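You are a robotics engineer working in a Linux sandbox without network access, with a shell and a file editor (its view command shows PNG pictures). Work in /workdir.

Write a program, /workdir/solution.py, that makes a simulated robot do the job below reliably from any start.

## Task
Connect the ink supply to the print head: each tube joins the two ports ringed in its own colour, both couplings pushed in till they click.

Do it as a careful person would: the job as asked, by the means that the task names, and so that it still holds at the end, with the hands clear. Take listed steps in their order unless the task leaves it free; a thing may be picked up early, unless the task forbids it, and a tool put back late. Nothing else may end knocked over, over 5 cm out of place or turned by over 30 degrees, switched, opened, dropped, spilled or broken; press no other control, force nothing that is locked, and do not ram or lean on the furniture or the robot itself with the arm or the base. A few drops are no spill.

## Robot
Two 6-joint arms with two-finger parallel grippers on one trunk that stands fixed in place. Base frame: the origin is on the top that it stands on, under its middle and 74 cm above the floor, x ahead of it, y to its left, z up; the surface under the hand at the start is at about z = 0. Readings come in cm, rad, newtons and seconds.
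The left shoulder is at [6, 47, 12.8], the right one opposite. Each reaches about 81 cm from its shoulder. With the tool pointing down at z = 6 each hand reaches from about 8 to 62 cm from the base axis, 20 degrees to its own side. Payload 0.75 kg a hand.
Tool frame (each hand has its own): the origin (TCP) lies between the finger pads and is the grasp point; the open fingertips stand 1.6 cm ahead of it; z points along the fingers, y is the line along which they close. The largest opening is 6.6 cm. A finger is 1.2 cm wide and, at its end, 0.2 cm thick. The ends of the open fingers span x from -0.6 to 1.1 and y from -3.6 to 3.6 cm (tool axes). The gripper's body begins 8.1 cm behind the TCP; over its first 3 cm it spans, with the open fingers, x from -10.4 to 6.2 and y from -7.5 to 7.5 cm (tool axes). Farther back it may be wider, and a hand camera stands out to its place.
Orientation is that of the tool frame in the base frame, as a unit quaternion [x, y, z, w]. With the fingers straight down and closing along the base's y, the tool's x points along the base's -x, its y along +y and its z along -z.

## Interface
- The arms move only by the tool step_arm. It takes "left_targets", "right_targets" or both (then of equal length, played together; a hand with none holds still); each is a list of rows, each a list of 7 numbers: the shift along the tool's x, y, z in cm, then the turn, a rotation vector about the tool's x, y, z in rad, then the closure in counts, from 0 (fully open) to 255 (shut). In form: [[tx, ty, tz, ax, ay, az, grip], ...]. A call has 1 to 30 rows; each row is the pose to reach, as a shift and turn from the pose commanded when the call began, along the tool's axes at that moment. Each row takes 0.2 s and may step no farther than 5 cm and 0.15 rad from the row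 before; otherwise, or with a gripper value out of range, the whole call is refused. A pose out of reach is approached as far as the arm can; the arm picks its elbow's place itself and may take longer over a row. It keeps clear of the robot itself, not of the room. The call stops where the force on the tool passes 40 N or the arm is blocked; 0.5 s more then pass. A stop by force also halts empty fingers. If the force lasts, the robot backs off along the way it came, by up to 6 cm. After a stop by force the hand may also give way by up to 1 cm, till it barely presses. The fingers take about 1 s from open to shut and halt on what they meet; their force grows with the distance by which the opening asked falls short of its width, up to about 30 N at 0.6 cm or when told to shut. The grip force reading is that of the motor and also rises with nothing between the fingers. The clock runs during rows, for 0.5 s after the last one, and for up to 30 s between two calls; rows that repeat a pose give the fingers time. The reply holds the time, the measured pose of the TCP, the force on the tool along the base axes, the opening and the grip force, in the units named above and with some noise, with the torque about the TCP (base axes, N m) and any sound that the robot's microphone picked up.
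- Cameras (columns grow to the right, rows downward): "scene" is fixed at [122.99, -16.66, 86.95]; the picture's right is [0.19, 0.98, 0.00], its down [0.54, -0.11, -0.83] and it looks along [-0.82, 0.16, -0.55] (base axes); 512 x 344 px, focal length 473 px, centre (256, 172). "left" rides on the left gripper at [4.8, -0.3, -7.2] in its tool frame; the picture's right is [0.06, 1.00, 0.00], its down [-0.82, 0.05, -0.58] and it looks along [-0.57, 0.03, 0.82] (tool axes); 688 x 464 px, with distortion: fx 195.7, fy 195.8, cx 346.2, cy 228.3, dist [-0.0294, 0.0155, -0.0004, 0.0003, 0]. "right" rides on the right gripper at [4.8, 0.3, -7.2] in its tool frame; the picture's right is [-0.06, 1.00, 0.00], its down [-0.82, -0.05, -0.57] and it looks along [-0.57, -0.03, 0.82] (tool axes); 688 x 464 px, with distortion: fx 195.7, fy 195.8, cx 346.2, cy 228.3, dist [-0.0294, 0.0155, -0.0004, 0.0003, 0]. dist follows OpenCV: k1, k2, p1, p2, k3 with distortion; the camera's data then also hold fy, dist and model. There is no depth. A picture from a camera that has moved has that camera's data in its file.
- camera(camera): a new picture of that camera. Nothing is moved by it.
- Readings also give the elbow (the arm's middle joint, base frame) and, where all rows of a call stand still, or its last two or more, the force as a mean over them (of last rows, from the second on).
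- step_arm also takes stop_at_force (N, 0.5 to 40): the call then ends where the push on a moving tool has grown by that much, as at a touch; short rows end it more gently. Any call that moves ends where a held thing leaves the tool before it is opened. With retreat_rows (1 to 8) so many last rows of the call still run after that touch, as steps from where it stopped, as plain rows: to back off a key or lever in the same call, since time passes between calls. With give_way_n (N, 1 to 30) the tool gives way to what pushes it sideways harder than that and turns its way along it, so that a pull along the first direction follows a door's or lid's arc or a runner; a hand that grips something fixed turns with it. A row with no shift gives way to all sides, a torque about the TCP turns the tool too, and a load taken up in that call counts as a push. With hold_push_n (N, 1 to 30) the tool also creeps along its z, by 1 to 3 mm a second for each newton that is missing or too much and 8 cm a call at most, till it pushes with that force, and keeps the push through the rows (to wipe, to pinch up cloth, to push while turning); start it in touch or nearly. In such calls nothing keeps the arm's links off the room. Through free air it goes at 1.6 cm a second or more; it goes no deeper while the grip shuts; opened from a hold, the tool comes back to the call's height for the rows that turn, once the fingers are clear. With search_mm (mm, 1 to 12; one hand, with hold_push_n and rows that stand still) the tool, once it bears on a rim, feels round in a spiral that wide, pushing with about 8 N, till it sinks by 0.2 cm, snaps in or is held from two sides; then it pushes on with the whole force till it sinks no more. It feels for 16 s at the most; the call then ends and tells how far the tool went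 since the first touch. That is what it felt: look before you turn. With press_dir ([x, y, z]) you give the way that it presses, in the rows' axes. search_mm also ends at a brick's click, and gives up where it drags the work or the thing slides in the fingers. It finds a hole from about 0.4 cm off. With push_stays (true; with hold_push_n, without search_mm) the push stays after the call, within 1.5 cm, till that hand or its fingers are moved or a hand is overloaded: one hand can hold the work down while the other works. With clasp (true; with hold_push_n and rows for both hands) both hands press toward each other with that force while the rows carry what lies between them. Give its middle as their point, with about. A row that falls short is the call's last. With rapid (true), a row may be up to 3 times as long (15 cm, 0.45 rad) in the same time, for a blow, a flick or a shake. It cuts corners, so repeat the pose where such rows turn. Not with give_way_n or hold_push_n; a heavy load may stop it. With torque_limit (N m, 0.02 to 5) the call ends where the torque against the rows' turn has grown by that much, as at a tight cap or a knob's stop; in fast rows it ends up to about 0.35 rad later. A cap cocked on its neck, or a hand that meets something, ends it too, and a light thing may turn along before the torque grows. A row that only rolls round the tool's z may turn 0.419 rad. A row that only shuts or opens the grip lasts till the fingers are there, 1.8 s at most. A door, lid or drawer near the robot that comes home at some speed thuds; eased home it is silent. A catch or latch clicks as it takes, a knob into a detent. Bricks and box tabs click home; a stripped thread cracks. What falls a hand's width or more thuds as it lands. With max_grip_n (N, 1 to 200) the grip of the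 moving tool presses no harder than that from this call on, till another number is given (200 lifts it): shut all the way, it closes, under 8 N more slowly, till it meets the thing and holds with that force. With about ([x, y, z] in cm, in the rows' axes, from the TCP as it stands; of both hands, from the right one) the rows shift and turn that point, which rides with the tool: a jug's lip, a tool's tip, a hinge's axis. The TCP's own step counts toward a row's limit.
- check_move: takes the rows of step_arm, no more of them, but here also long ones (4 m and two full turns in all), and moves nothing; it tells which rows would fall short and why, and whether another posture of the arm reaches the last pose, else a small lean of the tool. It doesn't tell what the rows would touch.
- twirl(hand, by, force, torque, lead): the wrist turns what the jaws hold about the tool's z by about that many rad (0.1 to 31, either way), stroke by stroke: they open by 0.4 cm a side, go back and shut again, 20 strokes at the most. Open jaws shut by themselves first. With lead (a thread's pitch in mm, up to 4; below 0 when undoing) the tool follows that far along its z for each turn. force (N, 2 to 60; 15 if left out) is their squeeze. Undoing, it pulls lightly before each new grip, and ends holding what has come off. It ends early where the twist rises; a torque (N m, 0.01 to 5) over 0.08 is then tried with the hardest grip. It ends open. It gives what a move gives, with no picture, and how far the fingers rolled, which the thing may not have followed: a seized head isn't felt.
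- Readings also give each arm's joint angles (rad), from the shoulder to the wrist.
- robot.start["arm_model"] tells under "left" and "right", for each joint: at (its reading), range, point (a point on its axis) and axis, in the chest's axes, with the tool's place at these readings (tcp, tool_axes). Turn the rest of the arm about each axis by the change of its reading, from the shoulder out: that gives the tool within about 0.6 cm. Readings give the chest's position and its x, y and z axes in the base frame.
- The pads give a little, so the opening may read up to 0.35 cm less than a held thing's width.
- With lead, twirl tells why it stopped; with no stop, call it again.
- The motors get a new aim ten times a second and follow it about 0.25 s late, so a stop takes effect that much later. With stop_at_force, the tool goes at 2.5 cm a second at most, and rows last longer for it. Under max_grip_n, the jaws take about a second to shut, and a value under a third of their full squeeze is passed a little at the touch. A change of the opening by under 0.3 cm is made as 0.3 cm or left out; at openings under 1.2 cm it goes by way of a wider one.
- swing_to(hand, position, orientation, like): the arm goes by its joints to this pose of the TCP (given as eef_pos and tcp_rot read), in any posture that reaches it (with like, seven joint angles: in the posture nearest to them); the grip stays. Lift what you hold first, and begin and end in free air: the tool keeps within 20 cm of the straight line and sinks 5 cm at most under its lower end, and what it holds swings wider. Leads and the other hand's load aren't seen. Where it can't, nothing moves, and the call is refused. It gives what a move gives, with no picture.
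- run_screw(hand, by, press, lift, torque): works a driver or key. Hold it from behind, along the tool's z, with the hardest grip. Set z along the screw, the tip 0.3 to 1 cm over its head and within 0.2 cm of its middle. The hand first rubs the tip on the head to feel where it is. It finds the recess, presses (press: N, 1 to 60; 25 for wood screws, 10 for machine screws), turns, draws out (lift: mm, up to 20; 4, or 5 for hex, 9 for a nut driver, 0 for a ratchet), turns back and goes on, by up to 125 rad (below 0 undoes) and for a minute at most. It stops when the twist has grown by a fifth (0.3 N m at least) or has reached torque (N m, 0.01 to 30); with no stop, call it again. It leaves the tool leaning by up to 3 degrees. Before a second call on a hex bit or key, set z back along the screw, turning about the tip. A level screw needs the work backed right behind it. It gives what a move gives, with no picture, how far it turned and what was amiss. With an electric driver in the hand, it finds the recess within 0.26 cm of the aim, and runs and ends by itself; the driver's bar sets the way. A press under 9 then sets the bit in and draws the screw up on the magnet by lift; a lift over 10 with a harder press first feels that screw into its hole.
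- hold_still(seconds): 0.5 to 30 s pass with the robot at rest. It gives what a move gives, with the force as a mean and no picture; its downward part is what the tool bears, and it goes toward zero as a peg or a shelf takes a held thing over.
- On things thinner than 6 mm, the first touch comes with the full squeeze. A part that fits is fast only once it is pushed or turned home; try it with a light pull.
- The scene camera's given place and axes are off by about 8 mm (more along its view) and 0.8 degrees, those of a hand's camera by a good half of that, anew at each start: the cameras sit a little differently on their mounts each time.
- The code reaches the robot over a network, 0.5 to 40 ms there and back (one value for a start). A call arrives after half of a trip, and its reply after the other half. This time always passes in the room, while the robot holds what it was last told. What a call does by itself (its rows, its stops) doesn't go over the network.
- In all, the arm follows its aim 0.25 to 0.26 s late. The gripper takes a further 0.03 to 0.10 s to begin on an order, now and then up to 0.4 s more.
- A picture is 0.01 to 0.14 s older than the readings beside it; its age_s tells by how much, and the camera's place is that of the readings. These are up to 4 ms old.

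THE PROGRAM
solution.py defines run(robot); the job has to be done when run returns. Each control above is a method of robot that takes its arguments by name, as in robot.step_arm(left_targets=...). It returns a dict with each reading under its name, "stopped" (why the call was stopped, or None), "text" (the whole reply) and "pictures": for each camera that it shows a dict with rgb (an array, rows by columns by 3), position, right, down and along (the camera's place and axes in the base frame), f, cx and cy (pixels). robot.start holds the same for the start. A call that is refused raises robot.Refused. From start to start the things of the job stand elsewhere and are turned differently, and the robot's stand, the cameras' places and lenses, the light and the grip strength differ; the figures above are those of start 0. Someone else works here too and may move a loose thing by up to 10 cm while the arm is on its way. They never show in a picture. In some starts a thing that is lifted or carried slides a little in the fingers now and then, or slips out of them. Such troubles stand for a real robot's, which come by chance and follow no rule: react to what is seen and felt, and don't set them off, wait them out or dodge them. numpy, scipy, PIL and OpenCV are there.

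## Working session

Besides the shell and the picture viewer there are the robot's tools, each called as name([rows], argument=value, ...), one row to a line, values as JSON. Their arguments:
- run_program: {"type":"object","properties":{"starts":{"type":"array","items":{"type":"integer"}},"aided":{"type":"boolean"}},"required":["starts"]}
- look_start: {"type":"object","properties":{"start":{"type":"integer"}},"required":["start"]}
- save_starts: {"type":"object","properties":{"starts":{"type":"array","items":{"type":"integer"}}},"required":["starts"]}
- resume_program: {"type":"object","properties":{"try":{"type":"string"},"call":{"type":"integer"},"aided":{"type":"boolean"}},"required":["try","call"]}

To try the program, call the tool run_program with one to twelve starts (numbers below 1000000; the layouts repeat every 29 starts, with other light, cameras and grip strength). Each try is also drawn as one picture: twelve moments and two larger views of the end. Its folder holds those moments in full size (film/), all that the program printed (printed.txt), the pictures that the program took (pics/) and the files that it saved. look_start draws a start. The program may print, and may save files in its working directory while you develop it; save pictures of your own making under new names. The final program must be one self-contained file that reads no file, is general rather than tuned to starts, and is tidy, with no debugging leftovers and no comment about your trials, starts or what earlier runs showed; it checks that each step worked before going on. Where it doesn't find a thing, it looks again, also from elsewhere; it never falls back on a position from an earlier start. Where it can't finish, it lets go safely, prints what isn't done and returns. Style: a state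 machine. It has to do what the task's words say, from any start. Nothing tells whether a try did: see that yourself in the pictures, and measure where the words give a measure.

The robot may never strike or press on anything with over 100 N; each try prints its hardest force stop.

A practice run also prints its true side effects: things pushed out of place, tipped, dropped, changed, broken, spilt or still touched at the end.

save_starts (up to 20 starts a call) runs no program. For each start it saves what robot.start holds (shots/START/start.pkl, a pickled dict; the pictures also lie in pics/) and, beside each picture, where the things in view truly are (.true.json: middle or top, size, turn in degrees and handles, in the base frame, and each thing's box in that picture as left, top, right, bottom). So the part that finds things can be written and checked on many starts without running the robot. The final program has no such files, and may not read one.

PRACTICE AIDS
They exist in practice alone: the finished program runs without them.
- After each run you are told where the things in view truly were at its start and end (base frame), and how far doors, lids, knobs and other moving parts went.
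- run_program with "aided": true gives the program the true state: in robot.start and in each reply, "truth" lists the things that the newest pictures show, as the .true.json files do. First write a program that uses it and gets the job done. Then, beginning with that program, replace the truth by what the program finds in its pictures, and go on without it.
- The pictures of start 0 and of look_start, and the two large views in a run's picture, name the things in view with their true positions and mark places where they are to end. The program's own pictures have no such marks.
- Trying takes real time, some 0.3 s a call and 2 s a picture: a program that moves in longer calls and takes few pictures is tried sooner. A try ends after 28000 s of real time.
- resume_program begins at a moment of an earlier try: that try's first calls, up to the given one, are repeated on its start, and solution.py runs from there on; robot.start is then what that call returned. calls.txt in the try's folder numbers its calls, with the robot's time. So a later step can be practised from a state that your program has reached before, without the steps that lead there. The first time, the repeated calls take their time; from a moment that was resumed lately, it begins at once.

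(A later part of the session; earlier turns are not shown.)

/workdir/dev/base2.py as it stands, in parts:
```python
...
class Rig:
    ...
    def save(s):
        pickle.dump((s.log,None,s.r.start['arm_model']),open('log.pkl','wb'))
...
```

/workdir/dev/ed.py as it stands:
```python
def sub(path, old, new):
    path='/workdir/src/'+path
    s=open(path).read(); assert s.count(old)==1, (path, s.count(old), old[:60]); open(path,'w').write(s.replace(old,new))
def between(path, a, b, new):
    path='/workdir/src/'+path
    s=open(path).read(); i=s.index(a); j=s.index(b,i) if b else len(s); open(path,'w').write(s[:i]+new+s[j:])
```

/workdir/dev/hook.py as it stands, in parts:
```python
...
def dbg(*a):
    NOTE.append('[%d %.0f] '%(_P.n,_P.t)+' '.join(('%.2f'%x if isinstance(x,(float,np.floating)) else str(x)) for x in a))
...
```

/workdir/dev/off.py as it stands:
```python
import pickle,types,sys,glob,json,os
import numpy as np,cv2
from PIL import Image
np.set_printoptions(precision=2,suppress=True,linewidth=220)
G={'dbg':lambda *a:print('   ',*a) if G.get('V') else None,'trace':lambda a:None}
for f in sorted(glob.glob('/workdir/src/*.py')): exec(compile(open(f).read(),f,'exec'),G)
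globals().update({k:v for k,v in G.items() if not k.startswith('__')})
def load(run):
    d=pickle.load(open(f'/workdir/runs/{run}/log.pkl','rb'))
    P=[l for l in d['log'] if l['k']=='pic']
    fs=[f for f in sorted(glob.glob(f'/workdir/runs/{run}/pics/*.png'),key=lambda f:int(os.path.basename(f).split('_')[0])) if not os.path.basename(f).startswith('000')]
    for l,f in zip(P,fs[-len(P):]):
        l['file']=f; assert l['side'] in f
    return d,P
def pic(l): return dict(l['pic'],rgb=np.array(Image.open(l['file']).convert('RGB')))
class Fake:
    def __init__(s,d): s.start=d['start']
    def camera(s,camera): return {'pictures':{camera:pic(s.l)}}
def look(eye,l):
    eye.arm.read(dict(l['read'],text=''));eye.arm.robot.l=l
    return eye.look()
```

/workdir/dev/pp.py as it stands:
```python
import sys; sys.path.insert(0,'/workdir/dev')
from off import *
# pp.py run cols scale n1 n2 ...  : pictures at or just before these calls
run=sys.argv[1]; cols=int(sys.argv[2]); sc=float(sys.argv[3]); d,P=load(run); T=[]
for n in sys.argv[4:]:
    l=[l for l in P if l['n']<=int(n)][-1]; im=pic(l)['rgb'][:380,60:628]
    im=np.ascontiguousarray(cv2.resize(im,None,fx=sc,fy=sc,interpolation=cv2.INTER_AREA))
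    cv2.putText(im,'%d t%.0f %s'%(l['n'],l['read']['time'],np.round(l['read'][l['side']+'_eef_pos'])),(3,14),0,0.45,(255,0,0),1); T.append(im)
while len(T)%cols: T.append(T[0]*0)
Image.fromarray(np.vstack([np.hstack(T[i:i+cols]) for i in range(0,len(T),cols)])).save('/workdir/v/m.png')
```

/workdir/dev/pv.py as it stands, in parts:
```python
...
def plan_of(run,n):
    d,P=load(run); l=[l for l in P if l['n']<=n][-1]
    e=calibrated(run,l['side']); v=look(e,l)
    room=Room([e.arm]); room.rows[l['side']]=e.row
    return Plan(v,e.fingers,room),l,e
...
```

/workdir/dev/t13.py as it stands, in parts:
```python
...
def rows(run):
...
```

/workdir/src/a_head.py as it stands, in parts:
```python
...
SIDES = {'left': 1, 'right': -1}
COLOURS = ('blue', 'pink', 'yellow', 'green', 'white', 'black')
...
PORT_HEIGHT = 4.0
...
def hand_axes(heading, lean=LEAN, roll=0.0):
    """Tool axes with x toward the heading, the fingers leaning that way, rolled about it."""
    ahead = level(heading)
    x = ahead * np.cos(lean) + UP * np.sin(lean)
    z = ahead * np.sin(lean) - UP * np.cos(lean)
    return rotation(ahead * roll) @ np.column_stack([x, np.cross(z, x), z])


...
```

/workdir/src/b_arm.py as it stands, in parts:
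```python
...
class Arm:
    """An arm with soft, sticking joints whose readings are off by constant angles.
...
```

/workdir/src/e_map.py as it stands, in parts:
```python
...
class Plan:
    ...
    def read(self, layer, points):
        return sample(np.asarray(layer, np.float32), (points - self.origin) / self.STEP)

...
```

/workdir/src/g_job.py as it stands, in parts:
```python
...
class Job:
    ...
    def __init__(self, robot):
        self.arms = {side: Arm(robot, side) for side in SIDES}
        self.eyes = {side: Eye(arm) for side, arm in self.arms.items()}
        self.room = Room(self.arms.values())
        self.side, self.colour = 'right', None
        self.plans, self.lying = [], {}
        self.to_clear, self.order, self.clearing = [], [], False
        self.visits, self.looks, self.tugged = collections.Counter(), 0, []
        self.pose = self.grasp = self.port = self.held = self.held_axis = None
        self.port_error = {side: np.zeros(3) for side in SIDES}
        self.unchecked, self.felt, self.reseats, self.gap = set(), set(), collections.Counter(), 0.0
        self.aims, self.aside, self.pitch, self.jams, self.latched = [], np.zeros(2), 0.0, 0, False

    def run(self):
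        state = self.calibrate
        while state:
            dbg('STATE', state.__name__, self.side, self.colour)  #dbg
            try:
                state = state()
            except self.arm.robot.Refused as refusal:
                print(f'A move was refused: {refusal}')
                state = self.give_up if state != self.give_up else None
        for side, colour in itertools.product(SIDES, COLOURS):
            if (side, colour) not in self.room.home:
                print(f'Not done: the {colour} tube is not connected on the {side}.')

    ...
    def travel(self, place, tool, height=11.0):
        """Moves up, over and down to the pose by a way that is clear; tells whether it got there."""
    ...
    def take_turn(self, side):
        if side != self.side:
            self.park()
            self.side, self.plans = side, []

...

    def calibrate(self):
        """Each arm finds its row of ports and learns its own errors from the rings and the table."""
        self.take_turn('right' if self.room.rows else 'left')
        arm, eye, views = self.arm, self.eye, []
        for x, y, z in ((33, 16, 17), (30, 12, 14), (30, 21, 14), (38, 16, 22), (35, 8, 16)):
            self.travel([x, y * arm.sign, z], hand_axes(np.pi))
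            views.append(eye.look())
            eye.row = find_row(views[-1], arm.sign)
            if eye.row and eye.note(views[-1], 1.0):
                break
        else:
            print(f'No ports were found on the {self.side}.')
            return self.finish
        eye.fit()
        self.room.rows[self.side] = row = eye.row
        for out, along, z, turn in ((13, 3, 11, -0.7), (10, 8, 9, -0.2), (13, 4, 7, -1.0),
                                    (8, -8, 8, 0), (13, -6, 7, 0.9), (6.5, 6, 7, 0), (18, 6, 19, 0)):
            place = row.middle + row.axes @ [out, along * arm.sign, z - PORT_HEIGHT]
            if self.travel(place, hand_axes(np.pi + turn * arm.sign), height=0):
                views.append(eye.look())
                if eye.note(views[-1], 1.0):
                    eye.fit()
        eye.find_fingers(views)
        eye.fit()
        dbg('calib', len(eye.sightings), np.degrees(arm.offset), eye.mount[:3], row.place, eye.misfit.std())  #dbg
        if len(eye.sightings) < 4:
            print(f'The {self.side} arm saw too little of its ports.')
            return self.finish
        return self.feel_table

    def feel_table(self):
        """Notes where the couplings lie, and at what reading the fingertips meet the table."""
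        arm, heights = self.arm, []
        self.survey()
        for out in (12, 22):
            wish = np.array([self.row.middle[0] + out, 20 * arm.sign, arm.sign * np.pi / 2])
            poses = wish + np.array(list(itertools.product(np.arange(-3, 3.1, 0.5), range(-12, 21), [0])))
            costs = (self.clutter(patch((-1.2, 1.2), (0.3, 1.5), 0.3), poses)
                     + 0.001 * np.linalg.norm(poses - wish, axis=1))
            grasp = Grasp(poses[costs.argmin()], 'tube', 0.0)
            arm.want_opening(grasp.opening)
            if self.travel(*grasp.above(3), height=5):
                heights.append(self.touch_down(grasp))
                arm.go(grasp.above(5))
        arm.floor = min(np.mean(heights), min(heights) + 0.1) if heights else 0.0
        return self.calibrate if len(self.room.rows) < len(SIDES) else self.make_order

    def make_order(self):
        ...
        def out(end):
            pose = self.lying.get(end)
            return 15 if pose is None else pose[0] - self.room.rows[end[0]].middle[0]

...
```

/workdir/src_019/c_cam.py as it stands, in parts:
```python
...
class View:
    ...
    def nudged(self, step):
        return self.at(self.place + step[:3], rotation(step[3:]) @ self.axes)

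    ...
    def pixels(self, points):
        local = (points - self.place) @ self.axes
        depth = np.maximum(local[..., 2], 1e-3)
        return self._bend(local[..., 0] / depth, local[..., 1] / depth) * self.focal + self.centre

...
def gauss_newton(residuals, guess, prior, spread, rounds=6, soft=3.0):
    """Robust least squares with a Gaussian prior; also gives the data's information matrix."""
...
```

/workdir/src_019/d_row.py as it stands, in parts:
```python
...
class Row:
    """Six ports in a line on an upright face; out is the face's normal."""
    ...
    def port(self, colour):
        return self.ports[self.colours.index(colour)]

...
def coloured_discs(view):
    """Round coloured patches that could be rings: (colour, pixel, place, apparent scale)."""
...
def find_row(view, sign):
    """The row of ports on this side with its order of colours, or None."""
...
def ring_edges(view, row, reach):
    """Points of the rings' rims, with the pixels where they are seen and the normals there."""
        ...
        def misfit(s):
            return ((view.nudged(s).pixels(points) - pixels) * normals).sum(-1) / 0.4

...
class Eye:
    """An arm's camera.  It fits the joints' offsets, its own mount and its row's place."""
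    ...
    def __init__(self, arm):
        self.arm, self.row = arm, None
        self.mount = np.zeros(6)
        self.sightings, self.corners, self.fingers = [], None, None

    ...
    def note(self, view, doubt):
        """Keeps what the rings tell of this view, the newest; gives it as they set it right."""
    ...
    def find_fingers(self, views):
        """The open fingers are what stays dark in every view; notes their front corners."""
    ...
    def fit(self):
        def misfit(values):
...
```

View /workdir/v/m.png

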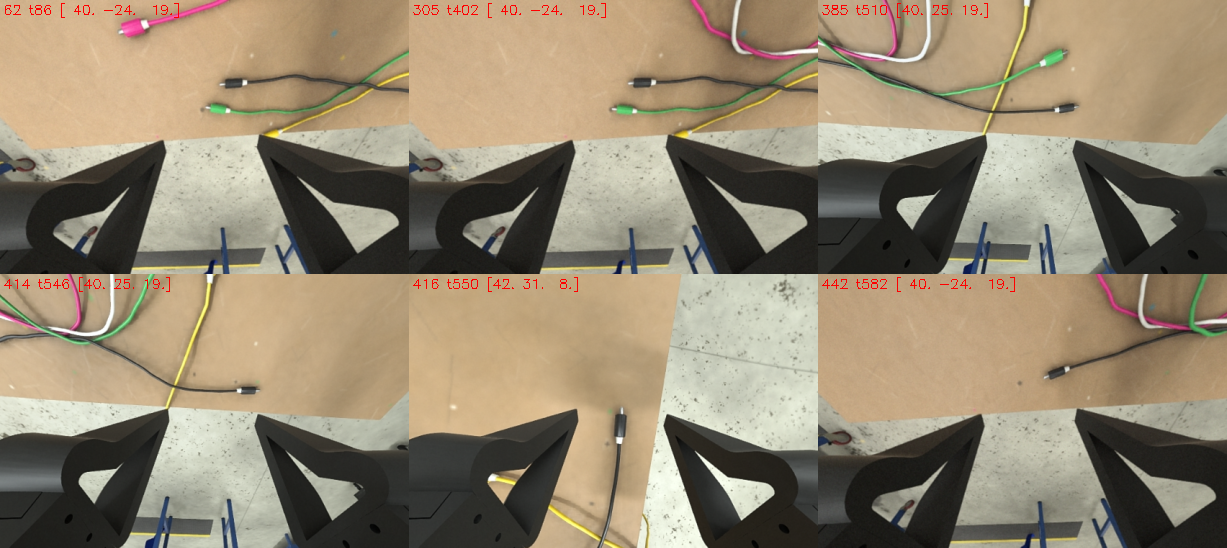

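```bash
cd /workdir; cat > dev/t22.py <<'E'
import sys; sys.path.insert(0,'/workdir/dev')
from pv import *
for run in sys.argv[1:]:
    d,P=load(run); out=[]
    far=[l for l in P if l['read'][l['side']+'_eef_pos'][0]>38.5 and l['read'][l['side']+'_eef_pos'][2]>17][:6]
    for side in SIDES:
        l=[l for l in far if l['side']==side][0]
        p,l,e=plan_of(run,l['n'])
        for y in (10,24,40):
            xs=np.arange(36,56,0.1); pts=np.stack([xs,np.full_like(xs,y*SIDES[side])],-1)[None]
            t=p.read(p.top,pts)[0]>0.5; out.append(xs[t].max() if t.any() else 0)
    mx=[(max([t['centre'][0] for t in l['truth']]+[k[0] for t in l['truth'] for k in t.get('corners',[])])) for l in P if l['truth']]
    print(run,np.round(out,1),mx and (mx[0],max(mx)))
E
python3 dev/t22.py $(ls runs | grep -E '^0(19|23)' | head -14); python3 dev/notes.py 023_start2012 | sed 's/array//g; s/>check_ports/>C/g' | cut -c1-330 | head -24
```

```text
019_start1002 [45.7 45.7 45.7 47.1 47.3 47.3] (43.1, 45.7)
019_start1008 [46.  46.1 46.1 46.9 46.6 46.5] (44.4, 44.6)
019_start1009 [46.5 46.4 46.1 46.6 46.7 47. ] (43.9, 43.9)
019_start1010 [45.8 45.9 46.1 45.8 45.8 45.8] (43.1, 43.6)
019_start1012 [46.5 46.6 46.7 46.2 46.2 46.4] (41.9, 41.9)
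019_start1015 [46.2 46.4 46.6 46.3 46.5 46.9] (41.6, 41.6)
019_start1020 [44.9 45.2 45.3 48.  47.9 47.9] (42.0, 42.2)
019_start1024 [45.  45.  45.1 47.2 47.  46.8] (43.6, 43.6)
023_start2003 [46.4 46.4 46.4 47.  47.1 47.1] []
023_start2007 [46.4 46.4 46.6 46.7 46.4 46.2] []
023_start2009 [45.9 46.  46.2 45.7 46.4 47. ] []
023_start2011 [47.3 47.  46.9 47.  46.8 46.4] []
===== 023_start2012
[58 81] R-green 35,-16,h266 >shift to 35,-28,h-92/0.5 took(0.13,1.24)
[73 103] R-green 35,-28,h267
[77 109] R-blue 25,-28,h268
[81 113] R-white 23,-16,h272 >shift [0 -8]  to 28,-28,h-78/0.5 took(0.03,1.27)
[96 132] R-white 28,-28,h281
[101 141] L-white 17,21,h97 >shift [0 16]  to 22,28,h86/1.3 took(0.12,1.24)
[116 160] L-white 20,27,h87 >shift to 32,29,h56/0.9 took(-0.12,1.27)
[131 184] L-white 30,28,h56
[135 191] L-white 30,28,h56 >pick c0.04 c0.03 took(0.19,1.24) >shift c0.09 to 35,28,h50/0.6 took(-0.03,1.27)
[160 223] L-white 34,27,h51 >pick took(-0.61,1.24) sight | 6:-2.33 o-2.32 6:-2.33 o-2.31 6:-2.32 | 6:-2.30 o-2.26 6:-2.25 o-2.25 6:-2.26 | 6:-2.30 o-2.30 6:-2.31 o-2.27 6:-2.26 | 6:-2.12 o-1.94 6:-1.65 o-0.68 6:-0.34 | >lay_back to 37,30,h47/0.7
[218 313] L-white 35,28,h18 >pick took(-0.50,1.24) sight | 6:-2.39 o-2.32 6:-2.32 o-2.34 6:-2.32 | 6:-1.94 o-1.62 6:-0.95 o-0.51 6:-0.21 | 6:-0.22 o-0.21 6:-0.22 o-0.22 6:-0.23 | 6:-0.20 o-0.20 6:-0.21 o-0.21 6:-0.21 | >lay_back to 35,28,h13/0.5
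[280 411] L-white 40,26,h-3 >pick took(-0.45,1.27) sight | 6:-1.76 o-1.76 6:-1.75 o-1.75 6:-1.77 | 6:-1.73 o-1.70 6:-1.72 o-1.73 6:-1.69 | 6:-1.64 o-1.63 6:-1.62 o-1.63 6:-1.64 | 6:-1.44 o-1.30 6:-1.24 o-1.02 6:-0.47 | >lay_back to 38,28,h-2/0.7
[342 511] L-white 37,26,h345 >pick took(-0.30,1.24) sight | 6:-2.35 o-2.23 6:-2.18 o-1.86 6:-1.65 | 6:0.01 o0.08 6:0.07 o0.07 6:0.07 | 6:0.07 o0.07 6:0.07 o0.08 6:0.06 | 6:0.07 o0.08 6:0.07 o0.07 6:0.06 | >lay_back to 36,30,h-5/0.9
[407 619] L-white 36,29,h327 >shift >tug at 32,30,h324 to 26,18,h-70/1.4 took(0.28,0.31)
[424 646] L-white 27,17,h278 >pick c0.04 c0.09 took(0.32,1.27) sight | 6:-1.44 o-1.43 6:-1.43 o-1.43 6:-1.44 | 6:-1.46 o-1.44 6:-1.44 o-1.40 6:-1.40 | 6:-1.46 o-1.44 6:-1.45 o-1.44 6:-1.44 | 6:-1.42 o-1.42 6:-1.42 o-1.44 6:-1.44 | >lay_back to 27,20,h-89/0.5
[483 733] L-white
[484 737] R-white 27,-7,h302 >shift to 28,-28,h-75/0.8 took(0.05,1.27)
[499 758] R-white 28,-28,h281 >pick took(-0.14,1.27) sight | 12:0.94* OK
[524 794] R-blue 25,-33,h281 >shift to 30,-30,h-58/0.4 took(-0.09,1.24)
[539 814] R-blue 30,-30,h302 >pick took(-0.13,1.24) sight | 12:1.00* OK
[565 854] L-blue 24,18,h86 >pick c0.05 c0.03 took(-0.34,1.27) sight | 6:-2.51 o-2.53 6:-2.52 o-2.50 6:-2.51 | 6:-2.47 o-2.44 6:-2.44 o-2.44 6:-2.45 | 6:-2.26 o-2.26 6:-2.23 o-1.96 6:-1.59 | 6:-0.99 o-0.96 6:-0.97 o-0.94 6:-0.95 | >lay_back to 22,19,h98/0.6
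[624 937] L-blue 21,16,h134 >pick took(0.16,1.27) sight | 6:-2.07 o-2.10 6:-2.10 o-2.09 6:-2.10 | 6:-1.54 o-1.52 6:-1.12* OK
[658 982] L-pink 26,30,h93 >pick took(-0.25,1.24) sight | 6:-1.58 o-1.59 6:-1.58 o-0.66 6:-0.66 | 6:-0.67 o-0.66 6:-0.67 o-0.67 6:-0.67 | 6:-0.68 o-0.67 6:-0.69 o-0.68 6:-0.68 | 6:-0.67 o-0.68 6:-0.69 o-0.69 6:-0.67 | >lay_back to 29,29,h85/0.7Traceback (most recent call last):
  File "/workdir/dev/t22.py", line 7, in <module>
    l=[l for l in far if l['side']==side][0]
      ~~~~~~~~~~~~~~~~~~~~~~~~~~~~~~~~~~~^^^
IndexError: list index out of range
```

```bash
cd /workdir; grep -h "calib " runs/023_*/notes.txt | cut -c1-150; python3 dev/pp.py 023_start2012 4 0.55 2 5 7 9 11 13 15 17; grep -n "def find_row" -A32 src/d_row.py;  grep -n "def note" -A16 src/d_row.py; sed -n 219,240p src/d_row.py
```

```text
[17 22] calib 8 [-0.    0.39  0.16  0.74 -1.39  1.22] [ 0.37 -0.48 -0.68] [16.19 14.94 -0.  ] 0.66
[46 63] calib 8 [-0.06 -0.02 -0.5   0.95 -0.5   4.63] [ 0.26 -0.28 -0.1 ] [ 16.27 -16.38   0.  ] 0.86
[17 22] calib 8 [-0.04  0.16 -0.01  0.5  -0.34  6.71] [-0.24 -0.01 -0.1 ] [15.99 14.94 -0.  ] 0.68
[46 64] calib 8 [ 0.13 -0.02  0.48 -3.8   1.12  3.45] [ 0.54 -0.02  0.13] [ 15.88 -17.06  -0.01] 1.12
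[17 23] calib 8 [-0.07  0.17 -0.2   1.65  0.67 -2.51] [ 0.1  -0.2  -0.55] [15.59 19.79 -0.  ] 0.55
[46 65] calib 8 [-0.58 -0.89  0.08 10.04 -2.31 -1.72] [ 0.29 -0.55  0.24] [ 15.18 -10.09   0.04] 0.70
[17 22] calib 8 [ 0.22  0.48  0.05 -3.73 -1.33  1.48] [-0.3   0.39  0.09] [16.89 15.57  0.02] 0.67
[46 63] calib 8 [ 0.21  0.23  0.17 -3.51  0.55 -3.72] [0.04 0.14 0.95] [ 16.2  -16.94  -0.01] 0.89
[17 22] calib 7 [ 0.13  0.86 -0.71  7.42  3.28 -1.41] [ 1.05 -0.16 -1.64] [11.58 12.46  0.01] 8.69
[46 63] calib 8 [ 0.07  0.39 -0.57 -1.97  1.15 -0.89] [-0.09  0.59 -0.07] [ 16.14 -16.77  -0.  ] 0.83
[17 22] calib 8 [-0.    0.43 -0.2   0.28 -1.15 -2.43] [0.13 0.09 0.7 ] [16.36 15.02  0.  ] 0.72
[46 64] calib 8 [ 0.35  0.   -0.1  -5.84 -0.54 -0.59] [ 0.32 -0.19 -0.25] [ 17.05 -17.1   -0.02] 0.82
[17 22] calib 8 [-0.24  0.23  0.03  4.15 -2.04  1.73] [ 0.06  0.4  -0.12] [16.05 14.5  -0.02] 0.70
[46 63] calib 8 [-0.19 -0.13 -0.37  1.47  0.85  1.46] [-0.39 -0.17  0.1 ] [ 15.73 -16.3    0.01] 0.79
[17 21] calib 8 [ 0.04  0.58 -0.19 -0.91  1.71 -0.19] [-0.35  0.4   0.5 ] [15.57 15.11  0.  ] 0.73
[46 62] calib 8 [ 0.19  0.25 -0.36 -3.56  1.17  0.59] [0.04 0.01 0.16] [ 16.26 -16.9   -0.01] 0.95
[17 22] calib 8 [ 0.1   0.47  0.14 -0.99  2.11 -2.13] [ 0.34 -0.11 -0.63] [15.3  20.16  0.01] 0.68
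[46 64] calib 8 [-0.25 -0.51  0.32  2.6  -1.22 -1.47] [-0.7  -0.2   0.71] [ 15.89 -11.1    0.02] 0.76
[17 22] calib 8 [ 0.25  0.79 -0.   -3.31  2.76  0.15] [-0.04  0.1   0.26] [15.46 15.49  0.02] 0.65
[46 63] calib 8 [ 0.06 -0.33  0.05 -0.99 -1.87  2.96] [-0.23 -0.14 -0.14] [ 16.72 -16.66  -0.  ] 0.76
[17 22] calib 8 [ 0.15  0.57 -0.55 -1.74  1.14  0.31] [ 0.21 -0.5  -0.16] [16.07 15.27  0.01] 0.73
[46 63] calib 8 [ 0.18  0.09  0.11 -3.23 -0.16 -1.02] [-0.37  0.18  0.53] [ 16.45 -17.    -0.01] 0.82
[17 22] calib 8 [-0.01  0.28  0.    0.94 -0.36  1.95] [ 0.27  0.01 -0.29] [15.93 14.92 -0.  ] 0.86
[46 63] calib 8 [-0.26 -0.38 -0.01  3.11  1.34 -0.29] [ 0.25  0.24 -0.78] [ 15.11 -16.18   0.02] 0.72
71:def find_row(view, sign):
72-    """The row of ports on this side with its order of colours, or None."""
73-    discs = coloured_discs(view)
74-    best = None
75-    for group in itertools.product(*([d for d in discs if d[0] == c] for c in COLOURS[:4])):
76-        colours, pixels, places, scales = map(np.array, zip(*sorted(group, key=lambda d: d[2][1])))
77-        gaps = np.diff(places[:, 1]) * 2 / (scales[1:] + scales[:-1])
78-        for pitch in Row.PITCHES:
79-            slots = np.r_[0, np.cumsum(np.round(gaps / pitch))].astype(int)
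80-            if len(set(slots)) < 4 or slots.max() > 5 or sign * places[:, 1].mean() < 0:
81-                continue
82-            ports = places.mean(0) + np.outer((slots - slots.mean()) * pitch, level(np.pi / 2))
83-            step, _ = gauss_newton(lambda s: (view.nudged(s).pixels(ports) - pixels).ravel() / 0.5,
84-                                   np.zeros(6), 0, np.array([2.0] * 3 + [0.07] * 3), soft=20)
85-            error = np.abs(view.nudged(step).pixels(ports) - pixels).max()
86-            cost = error + 20 * abs(np.log(gaps.sum() / (pitch * slots.max())))
87-            if error < 2 and (best is None or cost < best[0]):
88-                best = cost, view.nudged(step), ports[0], pitch, dict(zip(slots, map(str, colours)))
89-    if best is None:
90-        return None
91-    _, seen, first, pitch, known = best
92-    choices = []
93-    for start in range(max(known) - 5, 1):
94-        row = Row([first[0], first[1] + (start + 2.5) * pitch, 0], pitch,
95-                  [known.get(start + i) for i in range(6)])
96-        plain = [i for i in range(6) if row.colours[i] is None]
97-        looks = [ring_look(seen, row, row.ports[i]) for i in plain]
98-        if looks[0][1] < looks[1][1]:
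99-            plain.reverse()
100-        row.colours[plain[0]], row.colours[plain[1]] = 'white', 'black'
101-        choices.append((min(look[0] for look in looks), row))
102-    likeness, row = max(choices, key=lambda choice: choice[0])
103-    dbg('row', [round(float(c[0]), 2) for c in choices], best[0], row.pitch, row.colours)  #dbg
185:    def note(self, view, doubt):
186-        """Keeps what the rings tell of this view, the newest; gives it as they set it right."""
187-        sighting = sight_row(view, self.row, doubt)
188-        if sighting is None:
189-            return None
190-        seen, information = sighting
191-        play = np.diag([0.08] * 3 + [0.003] * 3) ** 2
192-        weight = information @ np.linalg.inv(np.eye(6) + play @ information)
193-        values, vectors = np.linalg.eigh((weight + weight.T) / 2)
194-        into_row = np.kron(np.eye(2), self.row.axes)
195-        self.sightings.append((View(view.picture, image=view.image[:1]), self.arm.q.copy(),
196-                               self.row.axes.T @ (seen.place - self.row.middle),
197-                               self.row.axes.T @ seen.axes,
198-                               (vectors * np.sqrt(values.clip(0))).T @ into_row))
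199-        return seen
200-
201-    def find_fingers(self, views):
    def fit(self):
        def misfit(values):
            row = Row(values[12:], self.row.pitch, self.row.colours)
            errors = []
            for raw, q, place, axes, weight in self.sightings:
                view = self.corrected(raw, q, values[:6], values[6:12])
                errors.append(weight @ np.r_[row.axes.T @ (view.place - row.middle) - place,
                                             rotation_vector(row.axes.T @ view.axes @ axes.T)])
            if self.corners is not None:
                tcp, tool = self.arm.chain.pose(q + values[:6])
                errors.append((view.pixels(tcp + self.FINGER_CORNERS @ tool.T)
                               - self.corners).ravel() / 0.6)
            return np.concatenate(errors)

        guess = np.r_[self.arm.offset, self.mount, self.row.place]
        spread = np.r_[[0.025] * 3, [0.06] * 3, [0.4] * 3, [0.007] * 3, 5, 5, 0.05]
        values, _ = gauss_newton(misfit, guess, np.r_[np.zeros(12), guess[12:14], 0], spread,
                                 rounds=4, soft=4)
        self.arm.offset, self.mount = values[:6], values[6:12]
        self.row.put(values[12:])
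        self.misfit = misfit(values)  #dbgTraceback (most recent call last):
  File "/workdir/dev/pp.py", line 6, in <module>
    l=[l for l in P if l['n']<=int(n)][-1]; im=pic(l)['rgb'][:380,60:628]
      ~~~~~~~~~~~~~~~~~~~~~~~~~~~~~~~~^^^^
IndexError: list index out of range
```

View /workdir/v/m.png

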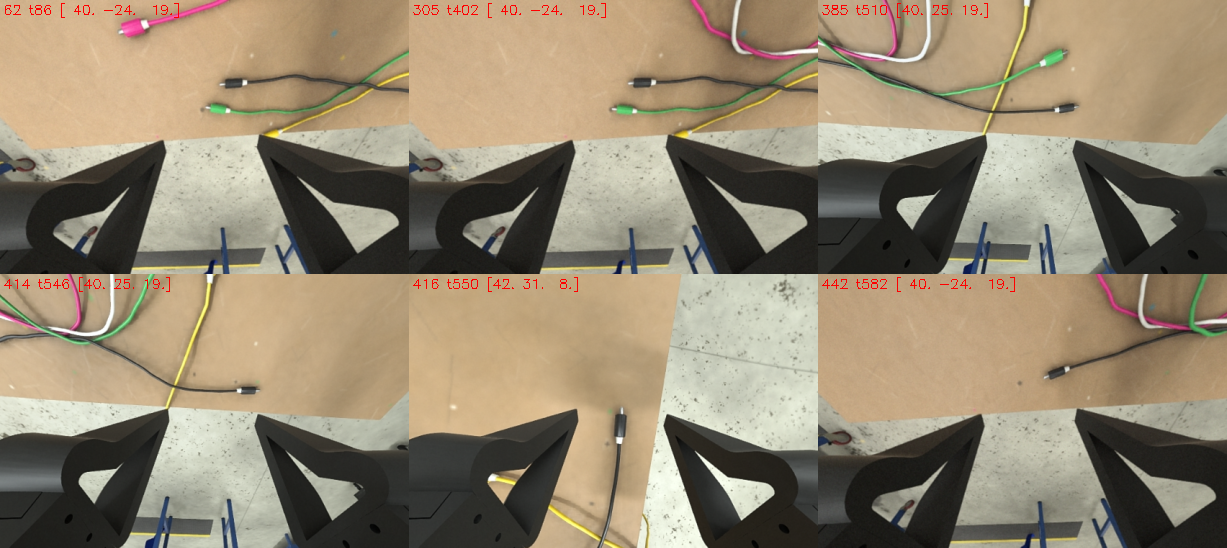

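```bash
cd /workdir; grep -h "\] row " runs/023_*/notes.txt runs/019_*/notes.txt | sed "s/\['.*//" | cut -c1-100 | paste - - | head -20; head -4 runs/023_start2012/notes.txt; cat > /tmp/t.py <<'E'
import sys; sys.path.insert(0,'/workdir/dev')
from off import *
d,P=load('023_start2012'); a=Arm(Fake(d),'left'); e=Eye(a); v=look(e,P[0])
for x in coloured_discs(v): print(x)
print(v.place)
im=v.image[60:260,150:540].astype('u1'); Image.fromarray(cv2.resize(im,None,fx=2,fy=2)).save('v/m.png')
E
python3 /tmp/t.py; sed -n 50,70p src/d_row.py; sed -n 103,132p src/d_row.py
```

```text
[3 4] row [3.14] 1.32 3.80 	[32 46] row [2.33, 0.21] 0.75 4.50 
[3 4] row [2.84] 1.09 3.80 	[32 46] row [2.29, 0.23] 0.79 4.50 
[3 5] row [2.91] 1.48 3.80 	[32 47] row [1.06, 0.18] 0.63 4.50 
[3 4] row [3.0] 1.05 3.80 	[32 46] row [2.07, 0.2] 0.45 4.50 
[3 5] row [2.37] 1.71 4.50 	[32 46] row [2.21, 0.26] 0.54 4.50 
[3 4] row [2.77] 0.89 3.80 	[32 46] row [2.03, 0.26] 0.88 4.50 
[3 4] row [2.45] 1.16 3.80 	[32 46] row [2.37, 0.24] 0.63 4.50 
[3 4] row [2.9] 1.00 3.80 	[32 46] row [2.15, 0.23] 0.75 4.50 
[3 5] row [2.41] 1.34 3.80 	[32 47] row [1.84, 0.18] 0.42 4.50 
[3 4] row [2.88] 0.82 3.80 	[32 46] row [2.07, 0.0] 0.49 4.50 
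[3 4] row [2.8] 1.14 3.80 	[32 45] row [2.09, 0.27] 0.60 4.50 
[3 4] row [3.12] 1.14 3.80 	[32 46] row [2.08, 0.2] 0.73 4.50 
[3 4] row [2.87] 0.42 3.80 	[32 45] row [2.62, 0.21] 0.72 4.50 
[3 4] row [2.44] 1.14 3.80 	[32 45] row [1.88, 0.23] 0.69 4.50 
[3 4] row [2.89] 1.16 3.80 	[32 45] row [2.16, 0.24] 0.78 4.50 
[3 4] row [3.1] 0.78 3.80 	[32 46] row [2.25, 0.24] 0.40 4.50 
[3 4] row [3.42] 0.67 3.80 	[32 45] row [2.82, 0.25] 0.20 4.50 
[3 4] row [3.15] 0.79 3.80 	[32 45] row [2.27, 0.29] 0.50 4.50 
[3 4] row [3.1] 0.79 3.80 	[32 46] row [1.96, 0.26] 0.58 4.50 
[3 5] row [2.71] 0.73 3.80 	[32 45] row [2.42, 0.25] 0.41 4.50 
[0 0] STATE calibrate right None
[3 5] row [2.37] 1.71 4.50 ['pink', 'black', 'white', 'blue', 'green', 'yellow']
[17 22] calib 7 [ 0.13  0.86 -0.71  7.42  3.28 -1.41] [ 1.05 -0.16 -1.64] [11.58 12.46  0.01] 8.69
[17 22] STATE feel_table left None
('blue', array([353.81,  96.22]), array([18.43, 16.58,  4.  ]), np.float64(0.7843778237952714))
('pink', array([264.41,  94.67]), array([18.96,  6.72,  4.  ]), np.float64(0.7842742908974474))
('pink', array([69.33, 85.67]), array([ 19.96, -12.92,   4.  ]), np.float64(0.8915655256392027))
('yellow', array([410.25, 302.84]), array([41.17, 24.11,  4.  ]), np.float64(1.124182969217368))
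('yellow', array([414.09,  98.02]), array([18.11, 23.4 ,  4.  ]), np.float64(0.847445753049673))
('yellow', array([108.28,  88.85]), array([19.77, -9.46,  4.  ]), np.float64(0.8538553449007925))
('green', array([383.97,  97.19]), array([18.28, 19.97,  4.  ]), np.float64(0.8332580502269223))
('green', array([181.12,  92.69]), array([19.41, -2.21,  4.  ]), np.float64(0.8751192896816438))
[33.27 15.79 25.57]
            pixel, sizes, _ = cv2.fitEllipse(contour)
            if abs(cv2.contourArea(contour) / (np.pi * sizes[0] * sizes[1] / 4) - 1) > 0.08:
                continue
            place = view.on_plane(np.array(pixel), UP * PORT_HEIGHT, UP)
            rim = view.on_plane(contour[:, 0].astype(float), place, level(0))
            extent = np.ptp(rim, axis=0)[1:] / (2 * RING_RADIUS)
            if np.all(np.abs(np.log(extent + 1e-6)) < 0.42):
                discs.append((colour, np.array(pixel), place, extent[0]))
    return discs


def ring_look(view, row, place):
    """How ring-like the face looks about this place, and how light it is there."""
    radii = np.linspace(0, 1.2 * RING_RADIUS, 13)
    pixels = view.pixels(place + radii[:, None, None] * row.circle(16))
    if not view.inside(pixels).all():
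        return 0.0, 0.0
    light = np.log(sample(view.image, pixels).mean(-1) + 12)
    return light.mean(1).std() / (light.std(1).mean() + 0.03), light[5:9].mean()


    dbg('row', [round(float(c[0]), 2) for c in choices], best[0], row.pitch, row.colours)  #dbg
    return row if likeness > 0.7 else None


def ring_edges(view, row, reach):
    """Points of the rings' rims, with the pixels where they are seen and the normals there."""
    circle = row.circle(32)

    def ring(scale, shift=0):
        return row.ports[:, None] + scale * RING_RADIUS * np.roll(circle, shift, 0)

    pixels = view.pixels(ring(1))
    tangent = view.pixels(ring(1, -1)) - view.pixels(ring(1, 1))
    normal = tangent[..., ::-1] * [1, -1] / (np.linalg.norm(tangent, axis=-1, keepdims=True) + 1e-9)
    normal *= np.sign(((pixels - view.pixels(row.ports)[:, None]) * normal).sum(-1))[..., None]
    steps = np.arange(-reach, reach + 0.01, 0.25)
    profile = sample(view.image, pixels[:, :, None] + steps[:, None] * normal[:, :, None])
    inner, outer = (np.median(sample(view.image, view.pixels(ring(s))), 1) for s in (0.65, 1.25))
    contrast = np.linalg.norm(inner - outer, axis=-1) + 1e-6
    share = np.einsum('rpsc,rc->rps', profile - outer[:, None, None],
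                      (inner - outer) / contrast[:, None] ** 2)
    good = ((np.abs(share[..., :4].mean(-1) - 1) < 0.3) & (np.abs(share[..., -4:].mean(-1)) < 0.3)
            & view.inside(pixels, reach + 1) & (contrast[:, None] > 40)
            & np.isin(row.colours, COLOURS[:4])[:, None])
    after = np.argmax(share < 0.5, -1).clip(1)[..., None]
    high, low = (np.take_along_axis(share, k, -1)[..., 0] for k in (after - 1, after))
    shift = steps[after[..., 0] - 1] + 0.25 * (high - 0.5) / np.maximum(high - low, 1e-3)
    return ring(1)[good], (pixels + shift[..., None] * normal)[good], normal[good]
```

```bash
cd /workdir; cat > /tmp/t.py <<'E'
import sys; sys.path.insert(0,'/workdir/dev')
from off import *
seen=set()
for run in sorted(os.listdir('runs'))[::-1]:
    try: d,P=load(run)
    except Exception: continue
    st=run.split('start')[1]
    if st in seen or len(P)<9: continue
    seen.add(st); out=[]
    for side in SIDES:
        L=[l for l in P if l['side']==side]
        if not L: continue
        a=Arm(Fake(d),side); e=Eye(a); view=look(e,L[0]); true=3.8 if side=='left' else 4.5
        row=find_row(view,a.sign)
        if row is None: out.append('none'); continue
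        discs=coloured_discs(view)
        px=np.array([min((x for x in discs if x[0]==c),key=lambda x:np.linalg.norm(x[1]-view.pixels(row.port(c))))[1] for c in COLOURS[:4]])
        res=[]
        for pitch in (true,8.3-true):
            r=Row(row.place,pitch,row.colours); ports=np.array([r.port(c) for c in COLOURS[:4]])
            sp=np.array([8,8,0.8]+[0.06]*3)
            step,_=gauss_newton(lambda s:(view.nudged(s).pixels(ports)-px).ravel()/0.5,np.zeros(6),0,sp,soft=20)
            v=view.nudged(step); pts,pix,nr=ring_edges(v,r,5)
            res+=[((step/sp)[2:]**2).sum(),np.median(((pix-v.pixels(pts))*nr).sum(-1)) if len(pts) else 9]
        out.append(np.array(res))
    print(st,*out)
E
python3 /tmp/t.py | head -48
```

```text
2029 [0.44 0.15 7.55 0.83] [ 3.72 -0.2   1.23 -1.34]
2026 [ 0.44 -0.1   5.74  0.72] [ 2.78 -0.02 20.12 -1.23]
2022 [2.29 0.1  5.35 1.18] [ 1.54 -0.01 14.09 -1.64]
2020 [ 1.2   0.08 10.83  0.79] [ 1.02  0.07 10.29 -0.84]
2018 [ 0.48 -0.11  4.7   0.89] [ 1.88  0.05 14.2  -1.34]
2015 [ 2.02  0.15 10.5   0.8 ] [ 0.63  0.04  6.69 -1.2 ]
2014 [ 1.47 -0.02  3.59  1.01] [ 2.99 -0.02 18.47 -1.56]
2012 [ 5.19 -0.22 21.66  0.21] [ 0.42  0.04 10.11 -1.31]
2011 [ 3.74 -0.02  1.3   1.11] [ 3.85  0.08 21.34 -1.18]
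2009 [ 1.42 -0.08 11.87  0.53] [13.62 -0.03  7.83 -1.17]
2007 [ 4.31 -0.14  8.79  0.71] [ 3.14 -0.01 15.01 -1.42]
2003 [0.23 0.18 6.65 0.96] [ 1.85 -0.07  9.36 -1.48]
5 [ 1.7  -0.33 14.38  0.47] [ 0.73 -0.05 14.22 -1.33]
2 [0.8  0.07 3.63 1.05] [ 1.94 -0.08  7.96 -1.31]
18 [0.73 0.02 7.29 0.74] [ 0.99  0.04 11.31 -1.22]
1 [4.33 0.2  3.45 1.22] [ 2.03 -0.15  6.94 -1.46]
3 [3.92 0.14 2.85 1.33] [ 0.63 -0.06  5.3  -1.36]
0 [ 0.97 -0.07  9.79  0.48] [ 1.02  0.08  8.31 -1.16]
1024 [ 1.28  0.3  11.71  1.05] [ 0.59 -0.02 11.4  -1.63]
1020 [0.19 0.24 9.03 1.04] [ 3.93 -0.03 24.24 -1.22]
1015 [1.13 0.02 9.67 0.75] [ 3.05 -0.16  3.46 -1.37]
1012 [0.9  0.09 6.73 0.94] [ 0.59 -0.09  6.53 -1.21]
1010 [0.66 0.08 9.4  0.76] [ 1.05 -0.1   6.7  -1.32]
1009 [ 2.6  -0.    2.33  1.39] [ 1.62 -0.06  3.9  -1.32]
1008 [0.77 0.06 7.53 0.78] [ 1.08 -0.13 11.9  -1.47]
1002 [2.97 0.14 3.58 1.56] [ 2.54 -0.05 14.33 -1.13]
7 [2.06 0.09 1.81 1.38] [ 0.28 -0.03  6.41 -1.28]
4 [0.68 0.17 8.67 1.1 ] [ 0.76  0.04 10.46 -1.22]
34 [ 1.58  0.07 13.94  0.76] [ 0.91  0.02 14.71 -1.41]
92 [ 1.15 -0.02 15.75 -1.44]
63 [ 3.05 -0.02 21.48 -1.27]
12 [ 1.09 -0.01  7.33  0.89] [ 1.76 -0.09 12.62 -1.45]
11 [ 4.21  0.03 19.2   0.64] [ 1.26  0.05 15.58 -1.03]
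8 [0.89 0.06 9.7  0.88] [16.62 -0.15  8.19 -1.26]
21 [2.09 0.09 7.75 0.93] [ 1.39 -0.01 15.08 -1.41]
```

```bash
cd /workdir; cat > /tmp/e8.py <<'E'
import sys; sys.path.insert(0,'/workdir/dev')
from ed import *
sub('d_row.py','def find_row(view, sign):','def find_row(view, sign, pitches=Row.PITCHES):')
sub('d_row.py','for pitch in Row.PITCHES:','for pitch in pitches:')
sub('d_row.py','''            step, _ = gauss_newton(lambda s: (view.nudged(s).pixels(ports) - pixels).ravel() / 0.5,
                                   np.zeros(6), 0, np.array([2.0] * 3 + [0.07] * 3), soft=20)
            error = np.abs(view.nudged(step).pixels(ports) - pixels).max()
            cost = error + 20 * abs(np.log(gaps.sum() / (pitch * slots.max())))
''','''            step, _ = gauss_newton(lambda s: (view.nudged(s).pixels(ports) - pixels).ravel() / 0.5,
                                   np.zeros(6), 0, spread, soft=20)
            error = np.abs(view.nudged(step).pixels(ports) - pixels).max()
            cost = (error + np.sum((step / spread) ** 2)
                    + (np.log(gaps.sum() / (pitch * slots.max())) / 0.035) ** 2)
''')
sub('d_row.py','''    discs = coloured_discs(view)
    best = None
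''','''    discs, spread = coloured_discs(view), np.array([4.0, 4.0, 0.8] + [0.07] * 3)
    best = None
''')
sub('d_row.py','''        self.misfit = misfit(values)  #dbg''','''        self.misfit = misfit(values).std()''')
sub('d_row.py','''        self.arm, self.row = arm, None
''','''        self.arm, self.row, self.misfit = arm, None, 0.0
''')
between('g_job.py','    def calibrate(self):','    def feel_table(self):','''    def find_ports(self):
        """The arm looks for its row of ports, each time from another place."""
        arm, places = self.arm, self.viewpoints[self.side]
        if not places:
            print(f'The ports on the {self.side} were not found.')
            return self.finish
        self.room.rows.pop(self.side, None)
        arm.offset = np.zeros(6)
        eye = self.eyes[self.side] = Eye(arm)
        self.travel(np.array(places.pop(0)) * [1, arm.sign, 1], hand_axes(np.pi))
        view = eye.look()
        eye.row = find_row(view, arm.sign, self.pitches)
        if not (eye.row and eye.note(view, 1.0)):
            return self.find_ports
        eye.fit()
        self.room.rows[self.side] = eye.row
        return self.calibrate

    def calibrate(self):
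        """The arm learns its own errors from views of the rings, which all have to agree."""
        arm, eye, row, views = self.arm, self.eye, self.row, []
        for out, along, z, turn in ((17, -7, 14, 0), (13, 3, 11, -0.7), (10, 8, 9, -0.2), (13, 4, 7, -1.0),
                                    (8, -8, 8, 0), (13, -6, 7, 0.9), (6.5, 6, 7, 0), (18, 6, 19, 0)):
            place = row.middle + row.axes @ [out, along * arm.sign, z - PORT_HEIGHT]
            if eye.misfit < 2.2 and self.travel(place, hand_axes(np.pi + turn * arm.sign), height=0):
                views.append(eye.look())
                if eye.note(views[-1], 1.0):
                    eye.fit()
                    dbg('calib', len(eye.sightings), eye.misfit)  #dbg
        if len(eye.sightings) < 5 or eye.misfit >= 2.2:
            self.pitches = [pitch for pitch in Row.PITCHES if pitch != row.pitch]
            return self.find_ports
        eye.find_fingers(views)
        eye.fit()
        dbg('calib', len(eye.sightings), np.degrees(arm.offset), eye.mount[:3], row.place, eye.misfit)  #dbg
        return self.feel_table

''')
sub('g_job.py','''        return self.calibrate if len(self.room.rows) < len(SIDES) else self.make_order
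''','''        if self.other_side in self.room.rows:
            return self.make_order
        self.take_turn(self.other_side)
        self.pitches = Row.PITCHES
        return self.find_ports
''')
sub('g_job.py','''        self.eyes = {side: Eye(arm) for side, arm in self.arms.items()}
''','''        self.eyes, self.pitches = {}, Row.PITCHES
        self.viewpoints = {side: [(33, 16, 17), (30, 12, 14), (30, 21, 14), (38, 16, 22), (35, 8, 16)]
                           for side in SIDES}
''')
sub('g_job.py','''        state = self.calibrate
''','''        self.take_turn('left')
        state = self.find_ports
''')
E
python3 /tmp/e8.py; cat > /tmp/t.py <<'E'
import sys; sys.path.insert(0,'/workdir/dev')
from off import *
seen=set()
for run in sorted(os.listdir('runs'))[::-1]:
    try: d,P=load(run)
    except Exception: continue
    st=run.split('start')[1]
    if st in seen or len(P)<30: continue
    seen.add(st); out=[]
    for side in SIDES:
        L=[l for l in P if l['side']==side]
        true=3.8 if side=='left' else 4.5
        a=Arm(Fake(d),side); e=Eye(a); view=look(e,L[0]); row=find_row(view,a.sign); out.append(row and row.pitch==true)
        for pitch in (true,8.3-true):
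            a=Arm(Fake(d),side); e=Eye(a); m=[]
            for l in L[:4]:
                view=look(e,l)
                e.row=e.row or find_row(view,a.sign,[pitch])
                if e.row is None: break
                if e.note(view,1.0): e.fit(); m.append(e.misfit)
            out.append(np.round(m[1:],1))
    print(st,*out)
    if len(seen)>21: break
E
python3 /tmp/t.py
```

```text
2029 True [0.4 0.3 0.6] [4.3 5.3 4.8] True [0.2 0.6 0.6] [3.7 2.4 8.8]
2026 True [0.3 0.3 0.6] [5.1 5.5 5.8] True [0.4 0.5 0.6] [4.1 4.5 8.9]
2022 True [0.2 0.3 0.4] [5.2 5.6 5.6] True [0.3 0.4 0.6] [3.6 4.  7. ]
2020 True [0.4 0.5 0.6] [4.4 6.5 6.6] True [0.5 0.5 0.7] [2.9 2.6 6.5]
2018 True [0.4 0.5 0.7] [3.8 5.1] True [0.3 0.3 0.5] [4.3 4.  8.3]
2015 True [0.3 0.4 0.5] [10.1 12.5 10.2] True [0.2 0.5 0.6] [4.5 4.4 4.8]
2014 True [0.2 0.2 0.5] [2.9 5.  4.4] True [0.4 0.5 0.5] [4.3 3.7 8.4]
2012 True [0.7 0.8 1.1] [6.4 6.8 6.7] True [0.3 0.6 0.7] [ 4.1  3.8 12.1]
2011 True [0.2 0.3 0.6] [3.1 5.8 4.9] True [0.5 0.7 0.6] [4.5 4.7 9.4]
2009 True [0.3 0.5 0.5] [4.4 7.7 6.5] True [0.3 0.4 0.5] [7.5 5. ]
2007 True [0.4 0.5 0.7] [4.  5.2 5.2] True [0.4 0.4 0.5] [4.2 4.4 9.5]
2003 True [0.5 0.5 0.5] [4.6 5.6 5. ] True [0.2 0.6 0.7] [3.8 3.5 4.1]
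5 True [1.2 1.  1. ] [4.8 5.3 5.1] True [0.4 0.5 0.6] [4.3 4.1 6.8]
2 True [0.1 0.3 0.6] [3.8 4.9 5.3] True [0.2 0.4 0.6] [ 3.6  2.7 11.9]
18 True [0.3 0.3 0.5] [4.4 6.6] True [0.2 0.3 0.4] [4.1 5.  4.9]
1 True [0.4 0.5 0.5] [4.9 5.9] True [0.1 0.7 0.7] [ 3.9  3.  10.4]
3 True [0.3 0.4 0.5] [4.  5.1] True [0.2 0.4 0.4] [4.4 3.8 6.7]
0 True [0.6 0.5 0.7] [4.5 5.8 5. ] True [0.3 0.4 0.8] [4.9 3.5 4.2]
1024 True [0.4 0.4 0.5] [4.8 5.2 4.6] True [0.3 0.7 0.7] [ 3.7  3.9 10.8]
1020 True [0.3 0.4 0.5] [3.9 4.5 4.7] True [0.4 0.4 0.4] [4.5 3.8 4.5]
1015 True [0.3 0.3 0.4] [4.4 5.6 5.1] True [0.4 0.4 0.4] [3.2 3.1 5.7]
1012 True [0.3 0.4 0.5] [4.4 5.9 4.9] True [0.2 0.4 0.6] [4.1 4.9 4.7]
```

```bash
cd /workdir; python3 dev/notes.py 023_start2029 | sed 's/array//g; s/>check_ports/>C/g; s/, dtype=float64//g' | cut -c1-230 | awk 'NR<=44'
```

```text
===== 023_start2029
[58 80] R-yellow 42,-16,h270
[62 86] R-green 36,-10,h283 >shift to 36,-26,h-84/0.6 took(-0.15,1.25)
[77 106] R-green 37,-26,h275
[81 112] R-white 27,-12,h272
[85 115] R-blue 21,-21,h272 >shift [0 -16]  to 26,-26,h-76/0.3 took(-0.12,1.25)
[100 135] R-blue 26,-26,h276
[105 143] L-pink 38,17,h68 >shift to 31,25,h92/0.4 took(-0.18,1.25)
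[120 164] L-pink 31,25,h92
[124 170] L-white 27,40,h92 >pick took(0.10,1.25) sight | 6:0.06 o0.25 12:0.93* OK
[152 207] R-white 28,-18,h283 >pick c0.08 >shift c0.11 to 29,-23,h-77/1.1 took(-0.13,1.29)
[169 229] R-white 29,-24,h276 >pick took(-0.25,1.25) sight | 6:0.03 o0.21 12:0.87* OK
[196 267] R-blue 16,-20,h278 >shift >tug at 23,-6,h189
[204 276] R-blue 16,-20,h278 >shift >tug at 24,-6,h180
[212 286] R-blue 16,-20,h278 >shift >tug at 21,-6,h189
[220 295] R-blue 16,-20,h278 >shift >tug at 20,-7,h189 c0.04
[226 303] R-blue 16,-20,h278 >shift >tug at 23,-6,h189
[234 313] R-blue 16,-20,h278 >shift >tug at 25,-6,h180
[242 322] R-blue 16,-20,h278 >shift >tug at 28,-5,h198
[248 330] R-blue
[249 333] L-blue 37,21,h70 >pick c0.06 >shift to 40,26,h67/0.4 took(-0.08,1.25)
[266 356] L-blue 40,26,h66 >pick took(-0.18,1.29) sight | 12:0.89* OK
[291 392] L-green 34,25,h92 >pick took(-0.06,1.25) sight | 12:0.89* OK
[318 426] R-green 36,-21,h273 >pick took(-0.20,1.25) sight | 12:0.89* OK
[343 458] R-pink 32,-26,h266 >pick took(-0.24,1.29) sight | 12:0.95* OK
[369 492] L-pink 31,26,h87 >pick took(-0.01,1.25) sight | 12:0.94* OK
[394 523] L-black 40,21,h90 >pick took(-0.08,1.29) sight | 6:0.13 o0.14 12:0.83* OK
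[422 561] R-black 41,-31,h276 >pick took(-0.21,1.25) sight | 6:-0.03 o0.01 6:0.00 o0.22 6:0.23 8:0.23 10:0.24 >back_out sight | 6:0.14 o0.19 14:0.87* OK
[466 616] R-yellow 42,-16,h272 >pick took(0.00,1.25) sight | 6:0.07 o0.33 12:1.02* OK
[495 655] L-yellow 43,26,h79 >pick took(-0.15,1.29) sight | 12:0.92* OK
[522 690] R-blue 16,-20,h253 >shift >tug at 23,-7,h198
[528 698] R-blue 16,-20,h253 >shift >tug at 21,-8,h225 c0.14
[534 706] R-blue 16,-20,h252 >shift >tug at 25,-6,h207
[540 715] R-blue 16,-20,h252 >shift >tug at 23,-7,h198
[546 722] R-blue 16,-19,h252 >shift >tug at 21,-8,h225 c0.14
[552 731] R-blue 16,-20,h252 >shift >tug at 31,4,h297 c0.09 to 32,-24,h-79/1.0 took(0.10,0.59)
[568 756] R-blue 16,-15,h250 >shift >tug at 33,-6,h126 to 42,-19,h96/2.7 took(0.07,0.16)
[584 780] R-blue
[584 780] R-blue 34,-7,h66 >pick took(-0.13,1.29) sight | 6:0.32 8:0.33 10:0.34 12:0.34 >back_out sight | 12:0.95* OK >C {{'green': ([])}} >reseat 8:0.76 10:0.85 12:0.89 14:0.89 OK >C {{'green': ([0.63, 0.68, 0.63, 0.7]), 'white':
[709 929] R-green 38,-18,h278 >pick c0.08 >shift c0.14 to 40,-17,h-69/1.1 took(0.19,1.25)
[726 954] R-green 39,-16,h293 >pick took(-0.20,1.25) sight | 6:0.20 8:0.20 10:0.20 >back_out sight | 6:-0.05 o0.20 6:0.20 8:0.37 10:0.45 12:0.61 14:0.61 13:0.62 13:0.60 14:0.60 17:0.62! >back_out sight | 6:-0.14 o0.09 6:0.09 o0.09
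[806 1062] R-green 37,-12,h288 >pick c0.10 >shift >tug at 36,-8,h288 to 40,-17,h-70/1.2 took(0.07,0.31)
[824 1090] R-green 36,-15,h261 >pick c0.16 c0.18 >shift c0.07 c0.19 to 42,-16,h-78/1.3 took(0.03,1.29)
[846 1129] R-green 38,-15,h278 >pick c0.20 took(-0.06,1.25) sight | 12:1.00* OK >C {{}} >C {{'green': ([]), 'blue': ([])}} >reseat >lost
```

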